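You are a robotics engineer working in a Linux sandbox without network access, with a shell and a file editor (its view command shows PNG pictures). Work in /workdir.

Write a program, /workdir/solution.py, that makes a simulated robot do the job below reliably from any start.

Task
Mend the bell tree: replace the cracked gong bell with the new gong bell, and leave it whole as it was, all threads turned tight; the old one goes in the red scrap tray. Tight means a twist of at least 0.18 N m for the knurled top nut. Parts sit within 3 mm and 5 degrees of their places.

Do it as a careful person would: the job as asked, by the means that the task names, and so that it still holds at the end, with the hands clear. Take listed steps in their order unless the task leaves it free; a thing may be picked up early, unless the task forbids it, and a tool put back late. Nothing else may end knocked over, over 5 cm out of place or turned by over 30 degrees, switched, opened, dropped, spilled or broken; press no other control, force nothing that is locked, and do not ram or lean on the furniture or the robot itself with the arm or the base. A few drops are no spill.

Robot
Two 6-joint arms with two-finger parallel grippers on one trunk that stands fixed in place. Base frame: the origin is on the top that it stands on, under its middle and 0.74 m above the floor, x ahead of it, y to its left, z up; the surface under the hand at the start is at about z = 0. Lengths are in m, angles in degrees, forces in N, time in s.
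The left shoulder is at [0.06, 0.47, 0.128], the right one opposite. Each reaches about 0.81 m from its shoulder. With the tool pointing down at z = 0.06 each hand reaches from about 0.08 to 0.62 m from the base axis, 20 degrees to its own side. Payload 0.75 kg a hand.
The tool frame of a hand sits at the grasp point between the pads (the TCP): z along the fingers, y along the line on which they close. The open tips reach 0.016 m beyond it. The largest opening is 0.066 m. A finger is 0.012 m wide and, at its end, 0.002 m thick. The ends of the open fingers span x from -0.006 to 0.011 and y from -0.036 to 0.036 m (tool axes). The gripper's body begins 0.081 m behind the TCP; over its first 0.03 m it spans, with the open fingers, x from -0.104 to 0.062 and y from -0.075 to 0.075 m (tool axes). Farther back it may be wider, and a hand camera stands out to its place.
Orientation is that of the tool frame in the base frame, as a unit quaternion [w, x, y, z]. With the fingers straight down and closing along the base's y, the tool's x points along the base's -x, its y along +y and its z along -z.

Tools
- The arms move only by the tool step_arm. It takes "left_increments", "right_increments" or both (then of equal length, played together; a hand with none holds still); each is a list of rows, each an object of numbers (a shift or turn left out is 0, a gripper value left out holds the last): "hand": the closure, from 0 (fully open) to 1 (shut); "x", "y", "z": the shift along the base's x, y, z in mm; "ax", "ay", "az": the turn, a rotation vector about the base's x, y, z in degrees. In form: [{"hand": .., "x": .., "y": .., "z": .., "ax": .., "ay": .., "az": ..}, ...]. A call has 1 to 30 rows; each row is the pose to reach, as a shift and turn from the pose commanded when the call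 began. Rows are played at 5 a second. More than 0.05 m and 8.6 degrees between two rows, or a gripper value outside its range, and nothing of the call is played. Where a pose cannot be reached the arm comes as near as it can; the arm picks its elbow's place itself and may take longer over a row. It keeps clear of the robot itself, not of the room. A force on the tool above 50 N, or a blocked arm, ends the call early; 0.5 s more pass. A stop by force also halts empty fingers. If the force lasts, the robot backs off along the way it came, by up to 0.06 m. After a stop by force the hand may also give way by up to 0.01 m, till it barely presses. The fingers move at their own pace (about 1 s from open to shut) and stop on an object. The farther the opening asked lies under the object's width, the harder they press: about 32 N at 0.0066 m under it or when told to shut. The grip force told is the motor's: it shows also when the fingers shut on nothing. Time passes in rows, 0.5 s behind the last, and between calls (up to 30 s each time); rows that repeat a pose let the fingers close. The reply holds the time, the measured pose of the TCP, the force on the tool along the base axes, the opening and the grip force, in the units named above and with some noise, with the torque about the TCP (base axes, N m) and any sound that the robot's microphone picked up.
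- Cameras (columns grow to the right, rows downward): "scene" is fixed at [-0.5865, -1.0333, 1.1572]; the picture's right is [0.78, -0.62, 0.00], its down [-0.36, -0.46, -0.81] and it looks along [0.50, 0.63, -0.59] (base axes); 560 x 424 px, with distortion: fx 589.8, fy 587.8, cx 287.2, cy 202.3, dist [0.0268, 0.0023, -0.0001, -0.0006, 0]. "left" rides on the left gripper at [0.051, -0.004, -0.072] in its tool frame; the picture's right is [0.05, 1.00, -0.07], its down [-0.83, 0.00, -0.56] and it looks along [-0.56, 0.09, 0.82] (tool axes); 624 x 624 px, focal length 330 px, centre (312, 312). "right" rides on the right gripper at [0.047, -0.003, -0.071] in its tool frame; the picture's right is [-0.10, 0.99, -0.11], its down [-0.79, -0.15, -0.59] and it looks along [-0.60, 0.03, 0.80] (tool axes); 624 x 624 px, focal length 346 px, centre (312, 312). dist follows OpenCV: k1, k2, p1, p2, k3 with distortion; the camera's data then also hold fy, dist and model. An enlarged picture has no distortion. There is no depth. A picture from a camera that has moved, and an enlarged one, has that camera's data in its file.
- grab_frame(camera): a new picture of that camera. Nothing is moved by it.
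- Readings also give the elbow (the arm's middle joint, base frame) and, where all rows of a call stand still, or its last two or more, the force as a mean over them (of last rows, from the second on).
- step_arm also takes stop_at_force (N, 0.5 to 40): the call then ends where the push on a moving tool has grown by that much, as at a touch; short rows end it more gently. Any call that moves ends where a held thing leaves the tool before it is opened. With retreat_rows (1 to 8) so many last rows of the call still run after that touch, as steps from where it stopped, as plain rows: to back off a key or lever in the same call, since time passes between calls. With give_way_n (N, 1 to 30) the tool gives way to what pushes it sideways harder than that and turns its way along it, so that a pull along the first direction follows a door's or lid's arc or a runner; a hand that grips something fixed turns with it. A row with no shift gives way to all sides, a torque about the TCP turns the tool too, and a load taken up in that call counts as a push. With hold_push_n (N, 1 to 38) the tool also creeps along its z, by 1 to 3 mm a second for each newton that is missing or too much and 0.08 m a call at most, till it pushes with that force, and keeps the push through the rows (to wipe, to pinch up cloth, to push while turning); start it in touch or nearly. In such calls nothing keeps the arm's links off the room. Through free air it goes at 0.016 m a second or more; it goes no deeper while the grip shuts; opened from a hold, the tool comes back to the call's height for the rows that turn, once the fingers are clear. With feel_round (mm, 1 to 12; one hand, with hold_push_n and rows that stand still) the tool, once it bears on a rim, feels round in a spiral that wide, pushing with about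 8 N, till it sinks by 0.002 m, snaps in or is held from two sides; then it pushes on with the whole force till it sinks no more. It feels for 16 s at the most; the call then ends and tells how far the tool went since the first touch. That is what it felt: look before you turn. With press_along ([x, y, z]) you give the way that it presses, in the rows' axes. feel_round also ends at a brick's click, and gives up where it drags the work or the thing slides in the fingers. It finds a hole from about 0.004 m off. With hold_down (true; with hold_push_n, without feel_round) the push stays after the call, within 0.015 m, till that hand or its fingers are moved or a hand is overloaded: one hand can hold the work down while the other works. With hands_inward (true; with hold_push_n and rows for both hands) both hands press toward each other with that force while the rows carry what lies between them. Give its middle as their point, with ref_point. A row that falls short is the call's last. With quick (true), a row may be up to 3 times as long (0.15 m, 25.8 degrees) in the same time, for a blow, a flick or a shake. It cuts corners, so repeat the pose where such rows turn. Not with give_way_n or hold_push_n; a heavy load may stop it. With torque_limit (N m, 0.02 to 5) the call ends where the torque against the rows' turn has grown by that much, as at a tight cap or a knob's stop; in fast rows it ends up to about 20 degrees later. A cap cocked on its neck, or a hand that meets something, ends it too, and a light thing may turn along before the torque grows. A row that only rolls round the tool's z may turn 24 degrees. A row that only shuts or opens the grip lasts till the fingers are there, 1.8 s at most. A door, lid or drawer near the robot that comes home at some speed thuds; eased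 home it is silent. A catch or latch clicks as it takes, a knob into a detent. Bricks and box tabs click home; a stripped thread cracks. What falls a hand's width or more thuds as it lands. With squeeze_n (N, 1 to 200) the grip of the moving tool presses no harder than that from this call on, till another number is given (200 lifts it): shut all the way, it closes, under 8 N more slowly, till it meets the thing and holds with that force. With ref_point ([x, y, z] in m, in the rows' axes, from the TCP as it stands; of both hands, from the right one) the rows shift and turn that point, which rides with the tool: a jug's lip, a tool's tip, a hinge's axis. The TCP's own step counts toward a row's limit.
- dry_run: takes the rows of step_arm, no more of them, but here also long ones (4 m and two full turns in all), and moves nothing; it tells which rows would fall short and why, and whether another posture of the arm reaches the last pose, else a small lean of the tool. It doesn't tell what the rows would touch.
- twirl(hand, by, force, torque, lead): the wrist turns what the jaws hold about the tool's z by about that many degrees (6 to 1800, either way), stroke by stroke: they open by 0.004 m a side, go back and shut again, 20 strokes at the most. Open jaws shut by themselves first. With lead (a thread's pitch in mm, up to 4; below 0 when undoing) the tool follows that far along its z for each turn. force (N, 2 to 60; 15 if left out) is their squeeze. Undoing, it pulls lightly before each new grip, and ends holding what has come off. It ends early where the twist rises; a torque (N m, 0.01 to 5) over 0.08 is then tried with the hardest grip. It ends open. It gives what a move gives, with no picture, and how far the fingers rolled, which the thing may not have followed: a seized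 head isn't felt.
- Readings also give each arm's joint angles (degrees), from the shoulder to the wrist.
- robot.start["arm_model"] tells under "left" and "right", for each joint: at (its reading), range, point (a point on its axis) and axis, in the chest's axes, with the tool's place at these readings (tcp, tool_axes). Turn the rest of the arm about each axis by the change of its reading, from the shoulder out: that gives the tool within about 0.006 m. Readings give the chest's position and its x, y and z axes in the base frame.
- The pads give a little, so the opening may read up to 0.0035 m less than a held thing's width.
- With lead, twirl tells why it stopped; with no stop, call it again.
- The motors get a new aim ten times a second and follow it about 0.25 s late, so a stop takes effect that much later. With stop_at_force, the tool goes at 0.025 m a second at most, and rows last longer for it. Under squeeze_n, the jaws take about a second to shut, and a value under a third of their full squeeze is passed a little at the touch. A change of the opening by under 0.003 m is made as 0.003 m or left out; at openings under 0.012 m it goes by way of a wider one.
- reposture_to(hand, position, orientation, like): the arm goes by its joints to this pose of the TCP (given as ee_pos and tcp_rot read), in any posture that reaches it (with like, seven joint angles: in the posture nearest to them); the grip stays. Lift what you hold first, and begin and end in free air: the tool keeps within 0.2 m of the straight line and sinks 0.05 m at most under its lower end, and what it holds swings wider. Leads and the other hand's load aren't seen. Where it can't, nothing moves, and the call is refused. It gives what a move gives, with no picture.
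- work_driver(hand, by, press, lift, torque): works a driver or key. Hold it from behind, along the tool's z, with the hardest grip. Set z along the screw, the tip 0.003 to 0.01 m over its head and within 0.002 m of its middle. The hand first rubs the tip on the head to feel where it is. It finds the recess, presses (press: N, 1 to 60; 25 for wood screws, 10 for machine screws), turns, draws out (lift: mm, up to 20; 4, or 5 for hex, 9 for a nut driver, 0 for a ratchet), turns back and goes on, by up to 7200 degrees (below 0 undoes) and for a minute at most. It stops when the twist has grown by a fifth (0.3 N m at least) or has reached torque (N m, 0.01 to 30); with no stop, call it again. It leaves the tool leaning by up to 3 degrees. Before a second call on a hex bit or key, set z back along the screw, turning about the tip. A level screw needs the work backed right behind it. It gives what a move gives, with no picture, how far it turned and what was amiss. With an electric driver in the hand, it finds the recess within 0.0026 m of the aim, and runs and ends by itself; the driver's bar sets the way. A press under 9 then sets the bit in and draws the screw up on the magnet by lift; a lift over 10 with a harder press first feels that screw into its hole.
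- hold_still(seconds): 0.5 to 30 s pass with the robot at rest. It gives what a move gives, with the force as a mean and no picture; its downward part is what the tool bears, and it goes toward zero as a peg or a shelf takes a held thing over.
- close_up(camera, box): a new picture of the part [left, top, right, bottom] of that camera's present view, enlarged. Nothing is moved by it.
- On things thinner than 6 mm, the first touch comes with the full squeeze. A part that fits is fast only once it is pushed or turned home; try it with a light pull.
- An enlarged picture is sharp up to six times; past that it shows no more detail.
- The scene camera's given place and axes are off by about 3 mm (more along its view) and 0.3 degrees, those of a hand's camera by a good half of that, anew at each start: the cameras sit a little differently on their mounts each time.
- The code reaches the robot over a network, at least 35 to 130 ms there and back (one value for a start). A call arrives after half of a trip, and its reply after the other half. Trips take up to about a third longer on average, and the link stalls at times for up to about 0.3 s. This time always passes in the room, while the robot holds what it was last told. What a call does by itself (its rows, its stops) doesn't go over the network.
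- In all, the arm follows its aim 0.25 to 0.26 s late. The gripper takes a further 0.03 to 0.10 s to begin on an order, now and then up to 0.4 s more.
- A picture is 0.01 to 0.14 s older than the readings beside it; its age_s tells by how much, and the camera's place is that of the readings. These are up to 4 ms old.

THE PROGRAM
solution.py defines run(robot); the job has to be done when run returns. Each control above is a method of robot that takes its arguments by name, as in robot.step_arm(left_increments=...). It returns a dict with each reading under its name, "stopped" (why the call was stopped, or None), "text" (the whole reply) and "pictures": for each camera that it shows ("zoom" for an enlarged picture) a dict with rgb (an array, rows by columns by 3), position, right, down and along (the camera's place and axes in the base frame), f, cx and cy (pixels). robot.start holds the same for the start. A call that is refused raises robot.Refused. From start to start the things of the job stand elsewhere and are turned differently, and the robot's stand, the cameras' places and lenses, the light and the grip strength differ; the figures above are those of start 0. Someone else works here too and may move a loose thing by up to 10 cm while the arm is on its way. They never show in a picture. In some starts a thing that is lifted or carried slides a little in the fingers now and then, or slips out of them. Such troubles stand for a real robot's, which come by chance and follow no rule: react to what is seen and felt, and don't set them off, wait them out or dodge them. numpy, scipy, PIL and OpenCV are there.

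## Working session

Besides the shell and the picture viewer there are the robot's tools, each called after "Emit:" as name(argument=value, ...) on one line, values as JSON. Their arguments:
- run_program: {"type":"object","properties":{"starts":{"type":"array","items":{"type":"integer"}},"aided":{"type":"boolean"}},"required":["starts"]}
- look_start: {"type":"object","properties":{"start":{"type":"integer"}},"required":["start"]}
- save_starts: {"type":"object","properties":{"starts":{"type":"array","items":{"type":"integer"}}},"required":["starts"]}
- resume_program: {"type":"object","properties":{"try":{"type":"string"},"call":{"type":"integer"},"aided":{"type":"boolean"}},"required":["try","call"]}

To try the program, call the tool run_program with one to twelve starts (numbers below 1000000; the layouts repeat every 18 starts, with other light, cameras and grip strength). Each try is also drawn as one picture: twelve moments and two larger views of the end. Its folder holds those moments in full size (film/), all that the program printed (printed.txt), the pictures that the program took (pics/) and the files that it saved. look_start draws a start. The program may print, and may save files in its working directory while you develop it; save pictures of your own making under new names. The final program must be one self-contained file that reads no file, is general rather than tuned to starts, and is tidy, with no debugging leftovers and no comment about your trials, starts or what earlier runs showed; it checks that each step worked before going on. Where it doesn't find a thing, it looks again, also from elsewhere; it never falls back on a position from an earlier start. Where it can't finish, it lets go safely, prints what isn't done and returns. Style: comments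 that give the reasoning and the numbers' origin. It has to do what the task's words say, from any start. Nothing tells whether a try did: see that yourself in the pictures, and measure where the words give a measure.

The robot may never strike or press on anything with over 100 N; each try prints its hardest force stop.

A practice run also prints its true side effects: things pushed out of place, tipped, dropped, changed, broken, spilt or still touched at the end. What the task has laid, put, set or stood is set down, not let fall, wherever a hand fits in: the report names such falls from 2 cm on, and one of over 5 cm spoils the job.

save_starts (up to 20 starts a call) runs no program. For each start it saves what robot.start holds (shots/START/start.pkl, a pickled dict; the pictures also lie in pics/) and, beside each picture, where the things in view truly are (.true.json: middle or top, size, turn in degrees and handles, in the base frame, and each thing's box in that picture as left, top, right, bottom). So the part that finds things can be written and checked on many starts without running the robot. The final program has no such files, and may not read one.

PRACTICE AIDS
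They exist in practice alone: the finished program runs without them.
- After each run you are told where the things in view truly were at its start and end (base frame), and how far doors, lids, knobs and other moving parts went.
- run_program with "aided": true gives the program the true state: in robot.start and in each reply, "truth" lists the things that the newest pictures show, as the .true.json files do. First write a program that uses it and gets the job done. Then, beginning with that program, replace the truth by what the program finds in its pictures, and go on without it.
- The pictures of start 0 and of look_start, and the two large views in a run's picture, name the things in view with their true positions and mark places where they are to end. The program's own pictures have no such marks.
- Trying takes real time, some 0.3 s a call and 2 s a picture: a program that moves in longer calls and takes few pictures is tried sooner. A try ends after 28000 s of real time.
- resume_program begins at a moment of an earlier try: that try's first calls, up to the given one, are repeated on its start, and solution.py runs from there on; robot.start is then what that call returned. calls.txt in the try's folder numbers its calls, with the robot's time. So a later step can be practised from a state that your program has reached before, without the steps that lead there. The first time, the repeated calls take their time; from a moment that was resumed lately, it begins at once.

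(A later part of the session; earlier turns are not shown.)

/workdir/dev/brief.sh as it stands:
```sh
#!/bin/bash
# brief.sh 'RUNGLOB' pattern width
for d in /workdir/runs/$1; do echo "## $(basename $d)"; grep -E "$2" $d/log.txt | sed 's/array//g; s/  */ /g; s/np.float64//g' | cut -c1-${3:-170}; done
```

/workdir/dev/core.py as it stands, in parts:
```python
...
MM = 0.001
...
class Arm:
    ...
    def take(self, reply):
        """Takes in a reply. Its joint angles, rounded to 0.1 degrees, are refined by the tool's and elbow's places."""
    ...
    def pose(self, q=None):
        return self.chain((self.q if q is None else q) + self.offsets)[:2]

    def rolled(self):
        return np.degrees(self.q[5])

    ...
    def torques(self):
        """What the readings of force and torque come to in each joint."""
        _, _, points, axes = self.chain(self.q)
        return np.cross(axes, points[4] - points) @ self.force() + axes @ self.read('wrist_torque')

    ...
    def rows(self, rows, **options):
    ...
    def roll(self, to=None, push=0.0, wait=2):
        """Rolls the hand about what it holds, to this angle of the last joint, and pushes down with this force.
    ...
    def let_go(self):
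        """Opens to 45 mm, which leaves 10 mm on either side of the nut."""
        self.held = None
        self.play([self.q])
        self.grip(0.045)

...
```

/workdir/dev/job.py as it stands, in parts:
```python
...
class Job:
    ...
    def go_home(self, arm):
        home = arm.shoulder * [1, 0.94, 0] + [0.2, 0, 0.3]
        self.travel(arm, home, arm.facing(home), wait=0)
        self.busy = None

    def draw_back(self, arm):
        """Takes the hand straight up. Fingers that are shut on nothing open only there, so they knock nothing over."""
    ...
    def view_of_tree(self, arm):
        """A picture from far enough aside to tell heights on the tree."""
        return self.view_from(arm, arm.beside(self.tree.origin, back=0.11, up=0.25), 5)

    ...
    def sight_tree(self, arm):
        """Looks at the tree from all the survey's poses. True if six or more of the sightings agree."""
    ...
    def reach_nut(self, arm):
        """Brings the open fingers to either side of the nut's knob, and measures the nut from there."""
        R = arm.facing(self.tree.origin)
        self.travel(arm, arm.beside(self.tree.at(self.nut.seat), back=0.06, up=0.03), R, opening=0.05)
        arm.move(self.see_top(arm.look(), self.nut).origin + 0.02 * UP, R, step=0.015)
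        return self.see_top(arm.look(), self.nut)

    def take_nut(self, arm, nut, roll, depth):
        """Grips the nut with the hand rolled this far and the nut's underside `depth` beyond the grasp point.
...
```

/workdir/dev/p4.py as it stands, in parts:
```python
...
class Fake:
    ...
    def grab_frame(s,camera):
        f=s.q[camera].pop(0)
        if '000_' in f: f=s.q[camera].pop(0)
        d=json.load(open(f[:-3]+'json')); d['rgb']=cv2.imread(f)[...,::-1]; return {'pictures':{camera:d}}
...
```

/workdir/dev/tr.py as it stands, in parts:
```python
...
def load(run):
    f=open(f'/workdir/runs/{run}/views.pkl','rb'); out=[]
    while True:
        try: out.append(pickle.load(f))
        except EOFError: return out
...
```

Emit:
run_program(starts=[141,142,143,144,145,146,147,148,149,150,151,152])

```text
start 141: the program ran to its end; ended at 1012 s after 465 calls; force stops 0; side effects: none; picture: runs/057_start141/film.png
truly, at the start (base frame, m): bell tree foot middle [0.253, -0.103, 0.086], turned -130.0 degrees; largest gong bell middle [0.253, -0.103, 0.047], turned -130.0 degrees; large gong bell middle [0.253, -0.103, 0.073], turned -130.0 degrees; new gong bell middle [0.289, -0.297, 0.017], turned -95.0 degrees; small gong bell middle [0.253, -0.103, 0.125], turned -130.0 degrees; smallest gong bell middle [0.253, -0.103, 0.151], turned -130.0 degrees; knurled top nut middle [0.253, -0.103, 0.186], turned -130.0 degrees; cracked gong bell middle [0.253, -0.103, 0.099], turned -130.0 degrees; red scrap tray top [0.272, 0.143, 0.0], turned -87.0 degrees; spares tray middle [0.273, -0.328, 0.002], turned -101.0 degrees; leaflet middle [0.602, -0.17, 0.127], turned -93.0 degrees
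truly, at the end (base frame, m): bell tree foot middle [0.253, -0.105, 0.086], turned -131.0 degrees; largest gong bell middle [0.253, -0.105, 0.047], turned -132.0 degrees; large gong bell middle [0.254, -0.105, 0.073], turned -132.0 degrees; new gong bell middle [0.254, -0.105, 0.099], turned -72.0 degrees; small gong bell middle [0.253, -0.105, 0.125], turned -130.0 degrees; smallest gong bell middle [0.253, -0.106, 0.151], turned -124.0 degrees; knurled top nut middle [0.253, -0.105, 0.186], turned -126.0 degrees; cracked gong bell middle [0.278, 0.151, 0.017], turned -115.0 degrees; red scrap tray top [0.272, 0.143, 0.0], turned -87.0 degrees; spares tray middle [0.273, -0.328, 0.002], turned -101.0 degrees; yellow t-shirt middle [0.476, -0.609, 0.03], its own corners (two of the hem, then the upper outer ends) [[0.475, -0.529, 0.0], [0.48, -0.602, -0.001], [0.376, -0.654, -0.001], [0.555, -0.557, -0.001]], the middle of its top edge [0.45, -0.691, 0.003], 21% lying open; clothes basket middle [0.467, -0.605, 0.032], turned 178.0 degrees; red scrap tray middle [0.272, 0.143, 0.002], turned -87.0 degrees
Looking again: a part left the fingers.
Looking again: a part left the fingers.
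The new bell is on the tree, the top nut is tight and the cracked bell lies in the red tray.

start 142: the program ran to its end; ended at 1011 s after 481 calls; force stops 0; side effects: none; picture: runs/057_start142/film.png
truly, at the start (base frame, m): bell tree foot middle [0.285, -0.023, 0.09], turned -97.0 degrees; largest gong bell middle [0.285, -0.023, 0.049], turned -97.0 degrees; large gong bell middle [0.285, -0.023, 0.077], turned -97.0 degrees; new gong bell middle [0.272, -0.238, 0.016], turned -97.0 degrees; small gong bell middle [0.285, -0.023, 0.132], turned -97.0 degrees; smallest gong bell middle [0.285, -0.023, 0.159], turned -97.0 degrees; knurled top nut middle [0.285, -0.023, 0.196], turned -97.0 degrees; cracked gong bell middle [0.285, -0.023, 0.104], turned -97.0 degrees; red scrap tray top [0.319, 0.201, -0.001], turned -140.0 degrees; red scrap tray middle [0.319, 0.201, 0.001], turned -140.0 degrees; spares tray middle [0.246, -0.264, 0.001], turned -69.0 degrees; leaflet middle [0.576, -0.176, 0.126], turned -95.0 degrees
truly, at the end (base frame, m): bell tree foot middle [0.286, -0.026, 0.09], turned -88.0 degrees; largest gong bell middle [0.286, -0.025, 0.049], turned -89.0 degrees; large gong bell middle [0.286, -0.025, 0.077], turned -90.0 degrees; new gong bell middle [0.286, -0.026, 0.104], turned -86.0 degrees; small gong bell middle [0.286, -0.026, 0.132], turned -85.0 degrees; smallest gong bell middle [0.286, -0.026, 0.159], turned -90.0 degrees; knurled top nut middle [0.286, -0.026, 0.196], turned -19.0 degrees; cracked gong bell middle [0.325, 0.205, 0.016], turned -66.0 degrees; red scrap tray top [0.319, 0.201, -0.001], turned -140.0 degrees; yellow t-shirt middle [0.408, -0.555, 0.029], its own corners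 (two of the hem, then the upper outer ends) [[0.415, -0.476, -0.001], [0.412, -0.548, -0.001], [0.303, -0.589, -0.002], [0.492, -0.512, -0.002]], the middle of its top edge [0.373, -0.634, 0.002], 21% lying open; clothes basket middle [0.399, -0.55, 0.035], turned 171.0 degrees; spares tray middle [0.246, -0.264, 0.001], turned -69.0 degrees; red scrap tray middle [0.319, 0.201, 0.001], turned -140.0 degrees
The new bell is on the tree, the top nut is tight and the cracked bell lies in the red tray.

start 143: the program ran to its end; ended at 1026 s after 474 calls; force stops 0; side effects: none; picture: runs/057_start143/film.png
truly, at the start (base frame, m): bell tree foot middle [0.224, -0.044, 0.085], turned -103.0 degrees; largest gong bell middle [0.224, -0.044, 0.045], turned -103.0 degrees; large gong bell middle [0.224, -0.044, 0.072], turned -103.0 degrees; new gong bell middle [0.19, -0.257, 0.014], turned -103.0 degrees; small gong bell middle [0.224, -0.044, 0.125], turned -103.0 degrees; smallest gong bell middle [0.224, -0.044, 0.151], turned -103.0 degrees; knurled top nut middle [0.224, -0.044, 0.187], turned -103.0 degrees; cracked gong bell middle [0.224, -0.044, 0.098], turned -103.0 degrees; red scrap tray top [0.202, 0.225, -0.003], turned -121.0 degrees; leaflet middle [0.481, -0.062, 0.124], turned -105.0 degrees; red scrap tray middle [0.202, 0.225, -0.001], turned -121.0 degrees; spares tray middle [0.21, -0.251, -0.001], turned -99.0 degrees
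truly, at the end (base frame, m): bell tree foot middle [0.225, -0.048, 0.085], turned -106.0 degrees; largest gong bell middle [0.225, -0.048, 0.045], turned -107.0 degrees; large gong bell middle [0.225, -0.048, 0.072], turned -108.0 degrees; new gong bell middle [0.225, -0.049, 0.098], turned -100.0 degrees; small gong bell middle [0.225, -0.049, 0.125], turned -118.0 degrees; smallest gong bell middle [0.225, -0.048, 0.151], turned -113.0 degrees; knurled top nut middle [0.225, -0.048, 0.187], turned 175.0 degrees; cracked gong bell middle [0.208, 0.235, 0.014], turned -89.0 degrees; red scrap tray top [0.202, 0.225, -0.003], turned -121.0 degrees; yellow t-shirt middle [0.416, -0.568, 0.027], its own corners (two of the hem, then the upper outer ends) [[0.411, -0.489, -0.003], [0.419, -0.561, -0.004], [0.318, -0.618, -0.004], [0.492, -0.513, -0.004]], the middle of its top edge [0.394, -0.652, 0.0], 20% lying open; clothes basket middle [0.407, -0.565, 0.029], turned -179.0 degrees; spares tray middle [0.21, -0.251, -0.001], turned -99.0 degrees; red scrap tray middle [0.202, 0.225, -0.001], turned -121.0 degrees
Looking again: a part left the fingers.
The new bell is on the tree, the top nut is tight and the cracked bell lies in the red tray.

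start 144: the program ran to its end; ended at 1072 s after 505 calls; force stops 0; side effects: none; picture: runs/057_start144/film.png
truly, at the start (base frame, m): bell tree foot middle [0.26, -0.071, 0.094], turned -91.0 degrees; largest gong bell middle [0.26, -0.071, 0.054], turned -91.0 degrees; large gong bell middle [0.26, -0.071, 0.081], turned -91.0 degrees; new gong bell middle [0.273, -0.287, 0.023], turned -91.0 degrees; small gong bell middle [0.26, -0.071, 0.134], turned -91.0 degrees; smallest gong bell middle [0.26, -0.071, 0.161], turned -91.0 degrees; knurled top nut middle [0.26, -0.071, 0.197], turned -91.0 degrees; cracked gong bell middle [0.26, -0.071, 0.107], turned -91.0 degrees; red scrap tray top [0.247, 0.12, 0.006], turned -108.0 degrees; spares tray middle [0.239, -0.302, 0.008], turned -98.0 degrees; leaflet middle [0.581, -0.012, 0.132], turned -94.0 degrees
truly, at the end (base frame, m): bell tree foot middle [0.261, -0.079, 0.094], turned -96.0 degrees; largest gong bell middle [0.261, -0.08, 0.054], turned -96.0 degrees; large gong bell middle [0.261, -0.079, 0.081], turned -96.0 degrees; new gong bell middle [0.261, -0.08, 0.107], turned -76.0 degrees; small gong bell middle [0.261, -0.079, 0.134], turned -94.0 degrees; smallest gong bell middle [0.261, -0.079, 0.161], turned -91.0 degrees; knurled top nut middle [0.261, -0.079, 0.196], turned -95.0 degrees; cracked gong bell middle [0.25, 0.126, 0.023], turned -81.0 degrees; red scrap tray top [0.247, 0.12, 0.006], turned -108.0 degrees; spares tray middle [0.239, -0.302, 0.008], turned -98.0 degrees; yellow t-shirt middle [0.41, -0.626, 0.036], its own corners (two of the hem, then the upper outer ends) [[0.413, -0.547, 0.005], [0.415, -0.62, 0.005], [0.308, -0.667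, 0.005], [0.492, -0.578, 0.005]], the middle of its top edge [0.38, -0.708, 0.009], 21% lying open; clothes basket middle [0.401, -0.623, 0.042], turned 175.0 degrees; red scrap tray middle [0.247, 0.12, 0.008], turned -108.0 degrees
The new bell is on the tree, the top nut is tight and the cracked bell lies in the red tray.

start 145: the program ran to its end; ended at 1134 s after 541 calls; force stops 0; side effects: none; picture: runs/057_start145/film.png
truly, at the start (base frame, m): bell tree foot middle [0.294, -0.103, 0.088], turned -100.0 degrees; largest gong bell middle [0.294, -0.103, 0.048], turned -100.0 degrees; large gong bell middle [0.294, -0.103, 0.075], turned -100.0 degrees; new gong bell middle [0.272, -0.318, 0.016], turned -100.0 degrees; small gong bell middle [0.294, -0.103, 0.129], turned -100.0 degrees; smallest gong bell middle [0.294, -0.103, 0.156], turned -100.0 degrees; knurled top nut middle [0.294, -0.103, 0.193], turned -100.0 degrees; cracked gong bell middle [0.294, -0.103, 0.102], turned -100.0 degrees; red scrap tray top [0.246, 0.115, -0.001], turned -89.0 degrees; spares tray middle [0.257, -0.314, 0.001], turned -101.0 degrees; leaflet middle [0.583, -0.148, 0.126], turned -87.0 degrees; red scrap tray middle [0.246, 0.115, 0.001], turned -89.0 degrees
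truly, at the end (base frame, m): bell tree foot middle [0.293, -0.104, 0.088], turned -100.0 degrees; largest gong bell middle [0.293, -0.104, 0.048], turned -100.0 degrees; large gong bell middle [0.293, -0.104, 0.075], turned -100.0 degrees; new gong bell middle [0.293, -0.104, 0.102], turned -85.0 degrees; small gong bell middle [0.293, -0.104, 0.129], turned -95.0 degrees; smallest gong bell middle [0.294, -0.104, 0.156], turned -95.0 degrees; knurled top nut middle [0.293, -0.104, 0.192], turned 21.0 degrees; cracked gong bell middle [0.246, 0.122, 0.016], turned -93.0 degrees; red scrap tray top [0.246, 0.115, -0.001], turned -89.0 degrees; spares tray middle [0.257, -0.314, 0.001], turned -101.0 degrees; yellow t-shirt middle [0.469, -0.604, 0.029], its own corners (two of the hem, then the upper outer ends) [[0.464, -0.525, -0.002], [0.473, -0.597, -0.002], [0.371, -0.654, -0.002], [0.546, -0.549, -0.002]], the middle of its top edge [0.447, -0.688, 0.002], 20% lying open; clothes basket middle [0.46, -0.601, 0.031], turned -180.0 degrees; red scrap tray middle [0.246, 0.115, 0.001], turned -89.0 degrees
Looking again: a part left the fingers.
Looking again: a part left the fingers.
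Looking again: a part left the fingers.
The new bell is on the tree, the top nut is tight and the cracked bell lies in the red tray.

start 146: the program ran to its end; ended at 1024 s after 492 calls; force stops 0; side effects: none; picture: runs/057_start146/film.png
truly, at the start (base frame, m): bell tree foot middle [0.274, 0.007, 0.086], turned -89.0 degrees; largest gong bell middle [0.274, 0.007, 0.045], turned -89.0 degrees; large gong bell middle [0.274, 0.007, 0.073], turned -89.0 degrees; new gong bell middle [0.291, -0.208, 0.013], turned -89.0 degrees; small gong bell middle [0.274, 0.007, 0.128], turned -89.0 degrees; smallest gong bell middle [0.274, 0.007, 0.155], turned -89.0 degrees; knurled top nut middle [0.274, 0.007, 0.192], turned -89.0 degrees; cracked gong bell middle [0.274, 0.007, 0.1], turned -89.0 degrees; red scrap tray top [0.258, 0.199, -0.004], turned -107.0 degrees; red scrap tray middle [0.258, 0.199, -0.002], turned -107.0 degrees; yellow t-shirt middle [0.529, -0.49, 0.026], its own corners (two of the hem, then the upper outer ends) [[0.516, -0.412, -0.005], [0.532, -0.483, -0.005], [0.436, -0.549, -0.005], [0.6, -0.427, -0.005]], the middle of its top edge [0.515, -0.576, -0.001], 21% lying open; clothes basket middle [0.519, -0.488, 0.028], turned -174.0 degrees; spares tray middle [0.275, -0.215, -0.002], turned -103.0 degrees
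truly, at the end (base frame, m): bell tree foot middle [0.275, 0.012, 0.086], turned -85.0 degrees; largest gong bell middle [0.275, 0.012, 0.045], turned -85.0 degrees; large gong bell middle [0.275, 0.012, 0.073], turned -86.0 degrees; new gong bell middle [0.275, 0.012, 0.1], turned -76.0 degrees; small gong bell middle [0.276, 0.012, 0.127], turned -87.0 degrees; smallest gong bell middle [0.275, 0.013, 0.155], turned -87.0 degrees; knurled top nut middle [0.275, 0.012, 0.191], turned -11.0 degrees; cracked gong bell middle [0.263, 0.203, 0.013], turned -72.0 degrees; red scrap tray top [0.258, 0.199, -0.004], turned -107.0 degrees; yellow t-shirt middle [0.529, -0.49, 0.026], its own corners (two of the hem, then the upper outer ends) [[0.516, -0.412, -0.005], [0.532, -0.483, -0.005], [0.436, -0.549, -0.005], [0.6, -0.427, -0.005]], the middle of its top edge [0.515, -0.576, -0.001], 21% lying open; spares tray middle [0.275, -0.215, -0.002], turned -103.0 degrees; clothes basket middle [0.519, -0.488, 0.028], turned -174.0 degrees; red scrap tray middle [0.258, 0.199, -0.002], turned -107.0 degrees
The new bell is on the tree, the top nut is tight and the cracked bell lies in the red tray.

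start 147: the program ran to its end; ended at 1010 s after 485 calls; force stops 0; side effects: none; picture: runs/057_start147/film.png
truly, at the start (base frame, m): bell tree foot middle [0.322, 0.093, 0.092], turned -108.0 degrees; largest gong bell middle [0.322, 0.093, 0.05], turned -108.0 degrees; large gong bell middle [0.322, 0.093, 0.078], turned -108.0 degrees; new gong bell middle [0.271, -0.116, 0.017], turned -108.0 degrees; small gong bell middle [0.322, 0.093, 0.134], turned -108.0 degrees; smallest gong bell middle [0.322, 0.093, 0.162], turned -108.0 degrees; knurled top nut middle [0.322, 0.093, 0.199], turned -108.0 degrees; cracked gong bell middle [0.322, 0.093, 0.106], turned -108.0 degrees; red scrap tray top [0.288, 0.315, 0.0], turned -94.0 degrees; red scrap tray middle [0.288, 0.315, 0.002], turned -94.0 degrees; yellow t-shirt middle [0.512, -0.469, 0.029], its own corners (two of the hem, then the upper outer ends) [[0.506, -0.39, -0.001], [0.515, -0.462, -0.001], [0.415, -0.521, -0.002], [0.588, -0.413, -0.002]], the middle of its top edge [0.491, -0.553, 0.002], 20% lying open; clothes basket middle [0.503, -0.467, 0.031], turned -179.0 degrees
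truly, at the end (base frame, m): bell tree foot middle [0.322, 0.095, 0.092], turned -107.0 degrees; largest gong bell middle [0.322, 0.095, 0.05], turned -107.0 degrees; large gong bell middle [0.322, 0.094, 0.078], turned -107.0 degrees; new gong bell middle [0.322, 0.095, 0.106], turned -103.0 degrees; small gong bell middle [0.322, 0.094, 0.134], turned -96.0 degrees; smallest gong bell middle [0.321, 0.095, 0.162], turned -107.0 degrees; knurled top nut middle [0.322, 0.095, 0.199], turned -163.0 degrees; cracked gong bell middle [0.292, 0.321, 0.017], turned -83.0 degrees; red scrap tray top [0.288, 0.315, 0.0], turned -94.0 degrees; red scrap tray middle [0.288, 0.315, 0.002], turned -94.0 degrees; yellow t-shirt middle [0.512, -0.469, 0.029], its own corners (two of the hem, then the upper outer ends) [[0.506, -0.39, -0.001], [0.515, -0.462, -0.001], [0.415, -0.521, -0.002], [0.588, -0.413, -0.002]], the middle of its top edge [0.491, -0.553, 0.002], 20% lying open; clothes basket middle [0.503, -0.467, 0.031], turned -179.0 degrees; spares tray middle [0.29, -0.138, 0.002], turned -95.0 degrees
Looking again: the fingers missed the small bell.
The new bell is on the tree, the top nut is tight and the cracked bell lies in the red tray.

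start 148: the program ran to its end; ended at 1075 s after 510 calls; force stops 0; side effects: none; picture: runs/057_start148/film.png
truly, at the start (base frame, m): bell tree foot middle [0.257, -0.076, 0.093], turned -89.0 degrees; largest gong bell middle [0.257, -0.076, 0.053], turned -89.0 degrees; large gong bell middle [0.257, -0.076, 0.08], turned -89.0 degrees; new gong bell middle [0.276, -0.291, 0.022], turned -89.0 degrees; small gong bell middle [0.257, -0.076, 0.133], turned -89.0 degrees; smallest gong bell middle [0.257, -0.076, 0.16], turned -89.0 degrees; knurled top nut middle [0.257, -0.076, 0.195], turned -89.0 degrees; cracked gong bell middle [0.257, -0.076, 0.107], turned -89.0 degrees; red scrap tray top [0.277, 0.144, 0.006], turned -95.0 degrees; spares tray middle [0.262, -0.333, 0.008], turned -89.0 degrees; leaflet middle [0.563, -0.12, 0.132], turned -93.0 degrees; red scrap tray middle [0.277, 0.144, 0.008], turned -95.0 degrees
truly, at the end (base frame, m): bell tree foot middle [0.258, -0.083, 0.093], turned -93.0 degrees; largest gong bell middle [0.257, -0.084, 0.053], turned -93.0 degrees; large gong bell middle [0.257, -0.084, 0.08], turned -93.0 degrees; new gong bell middle [0.257, -0.084, 0.107], turned -70.0 degrees; small gong bell middle [0.257, -0.084, 0.133], turned 173.0 degrees; smallest gong bell middle [0.257, -0.084, 0.16], turned -92.0 degrees; knurled top nut middle [0.258, -0.083, 0.195], turned 161.0 degrees; cracked gong bell middle [0.281, 0.146, 0.022], turned -74.0 degrees; red scrap tray top [0.277, 0.144, 0.006], turned -95.0 degrees; spares tray middle [0.262, -0.333, 0.008], turned -89.0 degrees; yellow t-shirt middle [0.429, -0.608, 0.035], its own corners (two of the hem, then the upper outer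 ends) [[0.43, -0.528, 0.005], [0.433, -0.601, 0.005], [0.328, -0.65, 0.005], [0.51, -0.558, 0.005]], the middle of its top edge [0.401, -0.69, 0.009], 21% lying open; clothes basket middle [0.42, -0.604, 0.037], turned 176.0 degrees; red scrap tray middle [0.277, 0.144, 0.008], turned -95.0 degrees
Looking again: the fingers missed the small bell.
The new bell is on the tree, the top nut is tight and the cracked bell lies in the red tray.

start 149: the program ran to its end; ended at 1081 s after 492 calls; force stops 0; side effects: none; picture: runs/057_start149/film.png
truly, at the start (base frame, m): bell tree foot middle [0.266, -0.062, 0.083], turned -88.0 degrees; largest gong bell middle [0.266, -0.062, 0.045], turned -88.0 degrees; large gong bell middle [0.266, -0.062, 0.071], turned -88.0 degrees; new gong bell middle [0.289, -0.277, 0.015], turned -88.0 degrees; small gong bell middle [0.266, -0.062, 0.122], turned -88.0 degrees; smallest gong bell middle [0.266, -0.062, 0.148], turned -88.0 degrees; knurled top nut middle [0.266, -0.062, 0.183], turned -88.0 degrees; cracked gong bell middle [0.266, -0.062, 0.096], turned -88.0 degrees; red scrap tray top [0.284, 0.151, -0.001], turned -121.0 degrees; red scrap tray middle [0.284, 0.151, 0.001], turned -121.0 degrees; spares tray middle [0.284, -0.263, 0.001], turned -88.0 degrees; leaflet middle [0.54, -0.042, 0.125], turned -102.0 degrees
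truly, at the end (base frame, m): bell tree foot middle [0.264, -0.065, 0.083], turned -86.0 degrees; largest gong bell middle [0.264, -0.065, 0.045], turned -87.0 degrees; large gong bell middle [0.265, -0.065, 0.071], turned -87.0 degrees; new gong bell middle [0.265, -0.065, 0.096], turned -75.0 degrees; small gong bell middle [0.265, -0.065, 0.122], turned -87.0 degrees; cracked gong bell middle [0.292, 0.155, 0.015], turned -65.0 degrees; red scrap tray top [0.284, 0.151, -0.001], turned -121.0 degrees; spares tray middle [0.284, -0.263, 0.001], turned -88.0 degrees; yellow t-shirt middle [0.49, -0.551, 0.029], its own corners (two of the hem, then the upper outer ends) [[0.482, -0.472, -0.002], [0.493, -0.544, -0.002], [0.394, -0.604, -0.002], [0.565, -0.493, -0.002]], the middle of its top edge [0.471, -0.636, 0.002], 21% lying open; clothes basket middle [0.481, -0.548, 0.035], turned -178.0 degrees; red scrap tray middle [0.284, 0.151, 0.001], turned -121.0 degrees
Looking again: a part left the fingers.
The new bell is on the tree, the top nut is tight and the cracked bell lies in the red tray.

start 150: the program ran to its end; ended at 994 s after 450 calls; force stops 0; side effects: none; picture: runs/057_start150/film.png
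truly, at the start (base frame, m): bell tree foot middle [0.256, -0.055, 0.092], turned -81.0 degrees; largest gong bell middle [0.256, -0.055, 0.052], turned -81.0 degrees; large gong bell middle [0.256, -0.055, 0.079], turned -81.0 degrees; new gong bell middle [0.306, -0.264, 0.02], turned -81.0 degrees; small gong bell middle [0.256, -0.055, 0.133], turned -81.0 degrees; smallest gong bell middle [0.256, -0.055, 0.16], turned -81.0 degrees; knurled top nut middle [0.256, -0.055, 0.196], turned -81.0 degrees; cracked gong bell middle [0.256, -0.055, 0.106], turned -81.0 degrees; red scrap tray top [0.257, 0.164, 0.003], turned -94.0 degrees; red scrap tray middle [0.257, 0.164, 0.005], turned -94.0 degrees; leaflet middle [0.547, -0.164, 0.13], turned -96.0 degrees; spares tray middle [0.287, -0.298, 0.005], turned -79.0 degrees
truly, at the end (base frame, m): bell tree foot middle [0.256, -0.06, 0.092], turned -80.0 degrees; largest gong bell middle [0.256, -0.06, 0.052], turned -81.0 degrees; large gong bell middle [0.256, -0.06, 0.079], turned -81.0 degrees; new gong bell middle [0.256, -0.061, 0.106], turned -56.0 degrees; small gong bell middle [0.255, -0.061, 0.133], turned -82.0 degrees; smallest gong bell middle [0.256, -0.061, 0.16], turned -83.0 degrees; knurled top nut middle [0.256, -0.06, 0.196], turned 103.0 degrees; cracked gong bell middle [0.263, 0.168, 0.02], turned -66.0 degrees; red scrap tray top [0.257, 0.164, 0.003], turned -94.0 degrees; spares tray middle [0.287, -0.298, 0.005], turned -79.0 degrees; yellow t-shirt middle [0.463, -0.583, 0.033], its own corners (two of the hem, then the upper outer ends) [[0.459, -0.504, 0.003], [0.466, -0.576, 0.003], [0.363, -0.631, 0.003], [0.541, -0.53, 0.003]], the middle of its top edge [0.438, -0.667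, 0.006], 21% lying open; clothes basket middle [0.453, -0.58, 0.035], turned 179.0 degrees; red scrap tray middle [0.257, 0.164, 0.005], turned -94.0 degrees
The new bell is on the tree, the top nut is tight and the cracked bell lies in the red tray.

start 151: the program ran to its end; ended at 1018 s after 480 calls; force stops 0; side effects: none; picture: runs/057_start151/film.png
truly, at the start (base frame, m): bell tree foot middle [0.246, -0.093, 0.082], turned -97.0 degrees; largest gong bell middle [0.246, -0.093, 0.043], turned -97.0 degrees; large gong bell middle [0.246, -0.093, 0.069], turned -97.0 degrees; new gong bell middle [0.237, -0.308, 0.013], turned -97.0 degrees; small gong bell middle [0.246, -0.093, 0.121], turned -97.0 degrees; smallest gong bell middle [0.246, -0.093, 0.147], turned -97.0 degrees; knurled top nut middle [0.246, -0.093, 0.181], turned -97.0 degrees; cracked gong bell middle [0.246, -0.093, 0.095], turned -97.0 degrees; red scrap tray top [0.209, 0.156, -0.003], turned -82.0 degrees; spares tray middle [0.256, -0.34, -0.001], turned -91.0 degrees; leaflet middle [0.526, -0.124, 0.123], turned -76.0 degrees; yellow t-shirt middle [0.491, -0.584, 0.026], its own corners (two of the hem, then the upper outer ends) [[0.48, -0.506, -0.004], [0.494, -0.577, -0.004], [0.396, -0.641, -0.004], [0.563, -0.523, -0.004]], the middle of its top edge [0.475, -0.669, 0.0], 20% lying open
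truly, at the end (base frame, m): bell tree foot middle [0.249, -0.096, 0.082], turned -101.0 degrees; largest gong bell middle [0.249, -0.097, 0.043], turned -102.0 degrees; large gong bell middle [0.249, -0.096, 0.069], turned -102.0 degrees; new gong bell middle [0.248, -0.096, 0.095], turned -84.0 degrees; small gong bell middle [0.248, -0.096, 0.121], turned -102.0 degrees; smallest gong bell middle [0.249, -0.096, 0.147], turned -87.0 degrees; knurled top nut middle [0.249, -0.096, 0.181], turned -27.0 degrees; cracked gong bell middle [0.215, 0.164, 0.013], turned -92.0 degrees; red scrap tray top [0.209, 0.156, -0.003], turned -82.0 degrees; spares tray middle [0.256, -0.34, -0.001], turned -91.0 degrees; yellow t-shirt middle [0.491, -0.584, 0.026], its own corners (two of the hem, then the upper outer ends) [[0.48, -0.506, -0.004], [0.494, -0.577, -0.004], [0.396, -0.641, -0.004], [0.563, -0.523, -0.004]], the middle of its top edge [0.475, -0.669, 0.0], 20% lying open; clothes basket middle [0.481, -0.582, 0.029], turned -175.0 degrees; red scrap tray middle [0.209, 0.156, -0.001], turned -82.0 degrees; teal mailer left inner wall middle [0.325, 0.471, -0.138], turned to 0.0 degrees (shut 90.0, open 0.0)
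truly, parts that move: teal mailer left inner wall turns from 90 (shut) to 0 (open) degrees: 0 at the start, 0 to 0 on the way, 0 at the end
Looking again: a part left the fingers.
The new bell is on the tree, the top nut is tight and the cracked bell lies in the red tray.

start 152: the program ran to its end; ended at 1003 s after 464 calls; force stops 0; side effects: none; picture: runs/057_start152/film.png
truly, at the start (base frame, m): bell tree foot middle [0.224, -0.003, 0.098], turned -108.0 degrees; largest gong bell middle [0.224, -0.003, 0.056], turned -108.0 degrees; large gong bell middle [0.224, -0.003, 0.084], turned -108.0 degrees; new gong bell middle [0.17, -0.212, 0.023], turned -108.0 degrees; small gong bell middle [0.224, -0.003, 0.14], turned -108.0 degrees; smallest gong bell middle [0.224, -0.003, 0.168], turned -108.0 degrees; knurled top nut middle [0.224, -0.003, 0.206], turned -108.0 degrees; cracked gong bell middle [0.224, -0.003, 0.112], turned -108.0 degrees; red scrap tray top [0.291, 0.212, 0.005], turned -107.0 degrees; yellow t-shirt middle [0.312, -0.541, 0.034], its own corners (two of the hem, then the upper outer ends) [[0.327, -0.462, 0.005], [0.315, -0.534, 0.005], [0.204, -0.565, 0.004], [0.4, -0.505, 0.004]], the middle of its top edge [0.268, -0.617, 0.009], 21% lying open; clothes basket middle [0.304, -0.535, 0.04], turned 166.0 degrees; red scrap tray middle [0.291, 0.212, 0.007], turned -107.0 degrees; leaflet middle [0.542, -0.014, 0.132], turned -106.0 degrees; spares tray middle [0.179, -0.251, 0.007], turned -150.0 degrees
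truly, at the end (base frame, m): bell tree foot middle [0.225, -0.004, 0.098], turned -108.0 degrees; largest gong bell middle [0.225, -0.005, 0.056], turned -109.0 degrees; large gong bell middle [0.225, -0.005, 0.084], turned -109.0 degrees; new gong bell middle [0.225, -0.005, 0.112], turned -106.0 degrees; small gong bell middle [0.224, -0.005, 0.14], turned -110.0 degrees; smallest gong bell middle [0.224, -0.005, 0.168], turned -110.0 degrees; knurled top nut middle [0.225, -0.004, 0.206], turned 54.0 degrees; cracked gong bell middle [0.293, 0.213, 0.023], turned -85.0 degrees; red scrap tray top [0.291, 0.212, 0.005], turned -107.0 degrees; yellow t-shirt middle [0.312, -0.541, 0.034], its own corners (two of the hem, then the upper outer ends) [[0.327, -0.462, 0.005], [0.315, -0.534, 0.005], [0.204, -0.565, 0.004], [0.4, -0.505, 0.004]], the middle of its top edge [0.268, -0.617, 0.009], 21% lying open; clothes basket middle [0.304, -0.535, 0.04], turned 166.0 degrees; spares tray middle [0.179, -0.251, 0.007], turned -150.0 degrees; red scrap tray middle [0.291, 0.212, 0.007], turned -107.0 degrees
The new bell is on the tree, the top nut is tight and the cracked bell lies in the red tray.
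```

View /workdir/runs/057_start149/film.png

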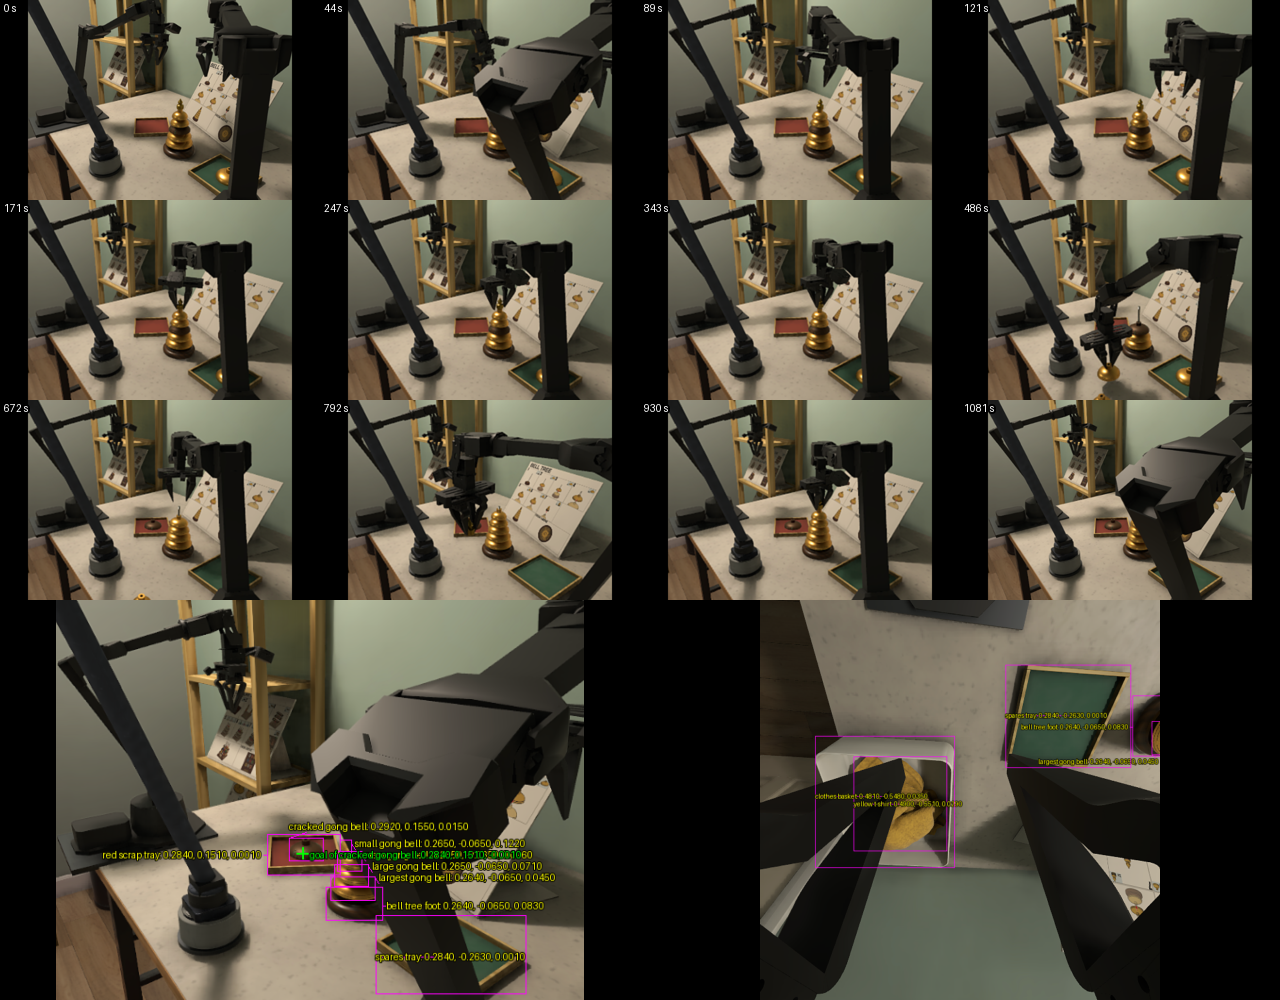

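```bash
cd /workdir && ls runs/057_start149 && ls runs/057_start149/pics | tail -6 && ls runs/057_start149/film && tail -5 runs/057_start149/calls.txt && cat dev/mont.py && cat dev/brk.py
```

```text
calls.txt
film
film.png
pics
printed.txt
solution.py
504_right.json
504_right.png
525_right.json
525_right.png
541_right.json
541_right.png
00_0s.png
01_44s.png
02_89s.png
03_121s.png
04_171s.png
05_247s.png
06_343s.png
07_486s.png
08_672s.png
09_792s.png
10_930s.png
11_1081s.png
488 1070.0 s step_arm
489 1073.6 s step_arm
490 1075.0 s step_arm
491 1076.3 s step_arm
492 1080.9 s step_arm
import sys, numpy as np
from PIL import Image, ImageDraw
def mont(files, cols, out, scale=1.0, labels=None):
    ims=[Image.open(f).convert('RGB') if isinstance(f,str) else Image.fromarray(f) for f in files]
    w=int(max(i.width for i in ims)*scale); h=int(max(i.height for i in ims)*scale)
    rows=(len(ims)+cols-1)//cols
    M=Image.new('RGB',(w*cols,h*rows))
    for k,i in enumerate(ims):
        s=min(w/i.width,h/i.height)
        i=i.resize((int(i.width*s),int(i.height*s)),Image.LANCZOS)
        ImageDraw.Draw(i).text((3,3),str(labels[k] if labels else (files[k][-32:] if isinstance(files[k],str) else k)),fill=(255,255,0))
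        M.paste(i,((k%cols)*w,(k//cols)*h))
    M.save(out)
if __name__=='__main__':
    mont(sys.argv[4:],int(sys.argv[2]),sys.argv[1],float(sys.argv[3]))
import numpy as np, job
from core import *
def fn(j,R):
    j.note(j.nut); j.nut.seat=NUT_DOWN; j.busy=None; j.steps=[]
    arm=j.arm_for(j.tree.origin)
    s=j.spot_tree(j.view_of_tree(arm)); j.tree.origin[:2]=s.at(WAIST)[:2]
    nut=j.reach_nut(arm)
    j.take_nut(arm,nut,60,13*MM)
    arm.roll(push=6)
    out=[]
    for i in range(24):
        z=arm.pose(arm.q-arm.offsets)[1][:,2]*-1.5
        arm.rows([dict(ax=z[0],ay=z[1],az=z[2])]*4)
        out.append(f'{arm.rolled():.1f}:{arm.torques()[5]:.2f}')
    print(' '.join(out))
    arm.let_go()
```

Emit:
save_starts(starts=[143,144,145,146,147,148,149,150,151,152])

```text
shots/143: start.pkl, pics/000_scene.true.json, pics/000_right.true.json, pics/000_left.true.json
shots/144: start.pkl, pics/000_scene.true.json, pics/000_right.true.json, pics/000_left.true.json
shots/145: start.pkl, pics/000_scene.true.json, pics/000_right.true.json, pics/000_left.true.json
shots/146: start.pkl, pics/000_scene.true.json, pics/000_right.true.json, pics/000_left.true.json
shots/147: start.pkl, pics/000_scene.true.json, pics/000_right.true.json, pics/000_left.true.json
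shots/148: start.pkl, pics/000_scene.true.json, pics/000_right.true.json, pics/000_left.true.json
shots/149: start.pkl, pics/000_scene.true.json, pics/000_right.true.json, pics/000_left.true.json
shots/150: start.pkl, pics/000_scene.true.json, pics/000_right.true.json, pics/000_left.true.json
shots/151: start.pkl, pics/000_scene.true.json, pics/000_right.true.json, pics/000_left.true.json
shots/152: start.pkl, pics/000_scene.true.json, pics/000_right.true.json, pics/000_left.true.json
```

```bash
cd /workdir && cat > dev/after.py <<'EOF'
"""dev only: from the end of a finished try, prints the true state and the twist at which the nut breaks loose"""
import pickle, numpy as np, job
from core import *
def go(robot,start):
    job.LOG=lambda *a: None
    class R:
        Refused=robot.Refused
        def __getattr__(s,n): return getattr(robot,n)
    R.start=pickle.load(open(f'/workdir/shots/{start}/start.pkl','rb'))
    j=job.Job(R()); r=robot.hold_still(seconds=0.5)
    for a in j.arms: a.take(r)
    arm=j.arms[0 if start in (146,147) else 1]
    assert j.sight_tree(arm)
    def truth(keys):
        T=robot.grab_frame(camera=arm.side)['truth']; T=T['things'] if isinstance(T,dict) else T
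        return [(t['name'][:12],t.get('centre'),t.get('yaw_deg',t.get('turn'))) for t in T if any(k in t['name'] for k in keys)]
    j.view_of_tree(arm); print(truth(('foot','nut','smallest')))
    nut=j.reach_nut(arm); j.take_nut(arm,nut,60,13*MM); arm.roll(push=6)
    out=[]
    for i in range(20):
        z=arm.pose(arm.q-arm.offsets)[1][:,2]*-1.0
        arm.rows([dict(ax=z[0],ay=z[1],az=z[2])]*4); t=[arm.torques()[5]]
        for k in range(5): arm.take(robot.hold_still(seconds=0.5)); t.append(arm.torques()[5])
        out.append(f'{arm.rolled():.1f}:{np.mean(t):.2f}')
    print(' '.join(out)); arm.let_go(); j.draw_back(arm)
EOF
cat > solution.py <<'EOF'
import sys; sys.path.insert(0,'/workdir/dev'); import after
def run(robot): after.go(robot,149)
EOF
grep -n truth dev/dbg.py | head; ls shots | head -30; f=$(ls shots/*/pics/*scene.true.json | head -1); head -c 500 $f
```

```text
6:        s.r=robot; s.start=robot.start; s.Refused=robot.Refused; s.n=0; s.f=open('log.txt','w'); s.truth={}; s.note(robot.start)
7:    def note(s,o): s.truth.update({t['name']:t for t in o.get('truth',[]) if 'centre' in t})
0
1
10
1000
1001
1002
1003
11
12
13
14
143
144
145
146
147
148
149
15
150
151
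152
16
17
18
2
20
21
29
3
{"time_s": 0.0, "things": [{"name": "bell tree foot", "centre": [0.26, -0.071, 0.094], "size": [0.124, 0.124, 0.188], "yaw": -91.0, "tilt": 0, "foot_top_z": [0.0, 0.188], "box": [286, 254, 329, 278]}, {"name": "largest gong bell", "centre": [0.26, -0.071, 0.054], "size": [0.105, 0.105, 0.033], "yaw": -91.0, "tilt": 0, "foot_top_z": [0.037, 0.071], "box": [290, 250, 326, 267]}, {"name": "large gong bell", "centre": [0.26, -0.071, 0.081], "size": [0.094, 0.094, 0.033], "yaw": -91.0, "tilt": 0, "fo
```

```bash
cd /workdir && sed -i "s/t.get('yaw_deg',t.get('turn'))/t.get('yaw'),t.get('tilt')/" dev/after.py; for s in 143 144 145 146 147 148 150 151 152; do echo $s $(tail -1 runs/057_start$s/calls.txt); done
```

```text
143 474 1025.8 s step_arm
144 505 1072.2 s step_arm
145 541 1134.2 s step_arm
146 492 1024.2 s step_arm
147 485 1009.9 s step_arm
148 510 1075.4 s step_arm
150 450 994.2 s step_arm
151 480 1017.5 s step_arm
152 464 1002.9 s step_arm
```

Emit:
resume_program(try="057_start149", call=492, aided=true)

```text
start 149: the program ran to its end; ended at 1294 s after 160 calls; force stops 0; side effects: none; picture: runs/059_start149/film.png
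truly, at the start (base frame, m): bell tree foot middle [0.266, -0.062, 0.083], turned -88.0 degrees; largest gong bell middle [0.266, -0.062, 0.045], turned -88.0 degrees; large gong bell middle [0.266, -0.062, 0.071], turned -88.0 degrees; new gong bell middle [0.289, -0.277, 0.015], turned -88.0 degrees; small gong bell middle [0.266, -0.062, 0.122], turned -88.0 degrees; smallest gong bell middle [0.266, -0.062, 0.148], turned -88.0 degrees; knurled top nut middle [0.266, -0.062, 0.183], turned -88.0 degrees; cracked gong bell middle [0.266, -0.062, 0.096], turned -88.0 degrees; red scrap tray top [0.284, 0.151, -0.001], turned -121.0 degrees; red scrap tray middle [0.284, 0.151, 0.001], turned -121.0 degrees; spares tray middle [0.284, -0.263, 0.001], turned -88.0 degrees; leaflet middle [0.54, -0.042, 0.125], turned -102.0 degrees
truly, at the end (base frame, m): bell tree foot middle [0.264, -0.066, 0.083], turned -85.0 degrees; largest gong bell middle [0.264, -0.066, 0.045], turned -79.0 degrees; large gong bell middle [0.264, -0.066, 0.071], turned -77.0 degrees; new gong bell middle [0.264, -0.066, 0.096], turned -62.0 degrees; small gong bell middle [0.264, -0.066, 0.122], turned -72.0 degrees; smallest gong bell middle [0.264, -0.066, 0.148], turned -69.0 degrees; knurled top nut middle [0.264, -0.066, 0.183], turned -13.0 degrees; cracked gong bell middle [0.292, 0.155, 0.015], turned -65.0 degrees; red scrap tray top [0.284, 0.151, -0.001], turned -121.0 degrees; spares tray middle [0.284, -0.263, 0.001], turned -88.0 degrees; leaflet middle [0.54, -0.042, 0.125], turned -102.0 degrees; red scrap tray middle [0.284, 0.151, 0.001], turned -121.0 degrees
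[('bell tree fo', [0.264, -0.065, 0.083], -86.0, 0), ('smallest gon', [0.265, -0.065, 0.148], -87.0, 0), ('knurled top ', [0.264, -0.065, 0.183], -37.0, 0)]
59.1:0.07 58.1:0.11 57.2:0.11 56.0:0.11 55.0:0.10 54.2:0.10 53.2:0.11 52.2:0.10 51.5:0.12 49.9:0.12 49.2:0.09 48.2:0.10 47.1:0.11 46.0:0.11 45.0:0.09 43.8:0.09 43.4:0.08 42.0:0.08 41.2:0.09 39.9:0.07
```

```bash
cd /workdir && grep -l "brk" runs/*/solution.py; for d in $(grep -l "brk" runs/*/solution.py); do echo $d; cat $d; cat $(dirname $d)/printed.txt; done; bash dev/brief.sh '056*' '^twists' 260; bash dev/brief.sh '052_start131' '^twists' 260
```

```text
runs/042_start111/solution.py
runs/043_start115/solution.py
runs/042_start111/solution.py
import sys, os; sys.path.insert(0,'/workdir/dev'); import drv, brk
def run(robot): drv.go(robot, resume=('041_'+os.getcwd().split('_')[-1],7), then=brk.fn)
59.9:0.20 58.6:0.23 57.1:0.25 55.3:0.22 53.8:0.15 52.1:0.15 50.5:0.11 49.2:0.10 47.3:0.07 45.6:0.05 43.9:0.03 42.4:-0.02 40.7:-0.01 39.3:0.01 38.1:0.06 37.4:0.15 36.1:0.22 35.0:0.27 33.5:0.32 32.2:0.34 30.8:0.32 29.3:0.28 27.6:0.28 25.8:0.25
The new bell is on the tree, the top nut is tight and the cracked bell lies in the red tray.
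runs/043_start115/solution.py
import sys, os; sys.path.insert(0,'/workdir/dev'); import drv, brk
def run(robot): drv.go(robot, resume=('041_'+os.getcwd().split('_')[-1],7), then=brk.fn)
57.8:0.04 56.1:-0.03 55.2:0.00 54.1:0.04 52.7:0.13 51.6:0.16 50.3:0.21 49.0:0.20 47.7:0.24 46.0:0.22 44.6:0.26 42.7:0.21 41.3:0.18 39.9:0.20 38.3:0.17 36.6:0.19 34.9:0.16 33.5:0.17 31.7:0.12 30.5:0.16 28.9:0.15 27.7:0.15 25.9:0.12 24.4:0.11
The new bell is on the tree, the top nut is tight and the cracked bell lies in the red tray.
## 056_start135
twists [ 0.03 0.06 0.04 0.08 0.03 0. 0.01 0.02 -0. 0.02]
twists [ 0.03 0.06 0.04 0.08 0.03 0. 0.01 0.02 -0. 0.02 0.04 0.02 0.05 0.04 0.02 0.03 0.03 0.04 0.16 0.22 0.29 0.15]
twists [ 0.03 0.06 0.04 0.08 0.03 0. 0.01 0.02 -0. 0.02 0.04 0.02 0.05 0.04 0.02 0.03 0.03 0.04 0.16 0.22 0.29 0.15 0.19 0.36 0.53]
## 056_start138
twists [0.04 0.08 0.1 0.06 0.1 0.05 0.04 0.03 0.01 0.05 0.05 0.04]
twists [0.04 0.08 0.1 0.06 0.1 0.05 0.04 0.03 0.01 0.05 0.05 0.04 0.05 0.06 0.06 0.01 0.06 0.03 0.02 0.03 0.03 0.03]
twists [0.04 0.08 0.1 0.06 0.1 0.05 0.04 0.03 0.01 0.05 0.05 0.04 0.05 0.06 0.06 0.01 0.06 0.03 0.02 0.03 0.03 0.03 0.04 0.05 0.22 0.27 0.42 0.51]
## 056_start3
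twists [0.02 0.06 0.08 0.04 0.04 0.04 0.01 0.1 0.07 0.03]
twists [0.02 0.06 0.08 0.04 0.04 0.04 0.01 0.1 0.07 0.03 0.06 0.09 0.09 0.06 0.13 0.23 0.29 0.37 0.4 ]
## 056_start8
twists [0.06 0.03 0.03 0.01 0.02 0.04 0.02 0.03 0.06 0.01]
twists [0.06 0.03 0.03 0.01 0.02 0.04 0.02 0.03 0.06 0.01 0.09 0.04 0.04 0.03 0.03 0.05 0.06 0.35 0.37]
## 052_start131
twists [0.06 0.05 0.02 0.08 0.03 0.03 0.02 0.05 0. 0.03]
twists [0.06 0.05 0.02 0.08 0.03 0.03 0.02 0.05 0. 0.03 0.04 0.04 0.05 0.01 0.04 0.02 0.03 0.02 0.02 0.04]
twists [0.06 0.05 0.02 0.08 0.03 0.03 0.02 0.05 0. 0.03 0.04 0.04 0.05 0.01 0.04 0.02 0.03 0.02 0.02 0.04 0.14 0.03 0.15 0.25 0.31 0.42]
```

```bash
cd /workdir && cat > dev/after.py <<'EOF'
"""dev only: from the end of a finished try, prints the true state and how the nut answers a slow twist"""
import pickle, numpy as np, job
from core import *
def go(robot,start,plan,push=6,n=5):
    job.LOG=lambda *a: None
    class R:
        Refused=robot.Refused
        def __getattr__(s,n): return getattr(robot,n)
    R.start=pickle.load(open(f'/workdir/shots/{start}/start.pkl','rb'))
    j=job.Job(R()); r=robot.hold_still(seconds=0.5)
    for a in j.arms: a.take(r)
    if r['clock']<5:
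        for a in j.arms[::-1]: j.go_home(a)
    arm=j.arms[0 if start in (146,147) else 1]
    assert j.sight_tree(arm)
    def yaws():
        T={t['name']:t for t in robot.grab_frame(camera=arm.side)['truth']}
        return [int(T[k]['yaw']) if k in T else None for k in ('knurled top nut','smallest gong bell','largest gong bell','bell tree foot')]
    nut=j.reach_nut(arm); print('before',yaws()); j.take_nut(arm,nut,0,13*MM); print('gripped',yaws()); arm.roll(push=push); print('pushed',yaws())
    for step,count,limit in plan:
      for i in range(count):
        z=arm.pose(arm.q-arm.offsets)[1][:,2]*step
        arm.rows([dict(ax=z[0],ay=z[1],az=z[2])]*4); t=[arm.torques()[5]]
        for k in range(n): arm.take(robot.hold_still(seconds=0.5)); t.append(arm.torques()[5])
        print(f'{arm.rolled():.1f} {t[0]:.2f} {np.mean(t[1:]):.2f}',*yaws(),end=' | ')
        if abs(np.mean(t))>limit: break
      print()
    arm.let_go(); print('let go',yaws()); j.draw_back(arm)
EOF
cat > solution.py <<'EOF'
import sys; sys.path.insert(0,'/workdir/dev'); import after
def run(robot): after.go(robot,149,[(1.5,24,0.4),(-3,24,1)])
EOF
```

```text
(no output)
```

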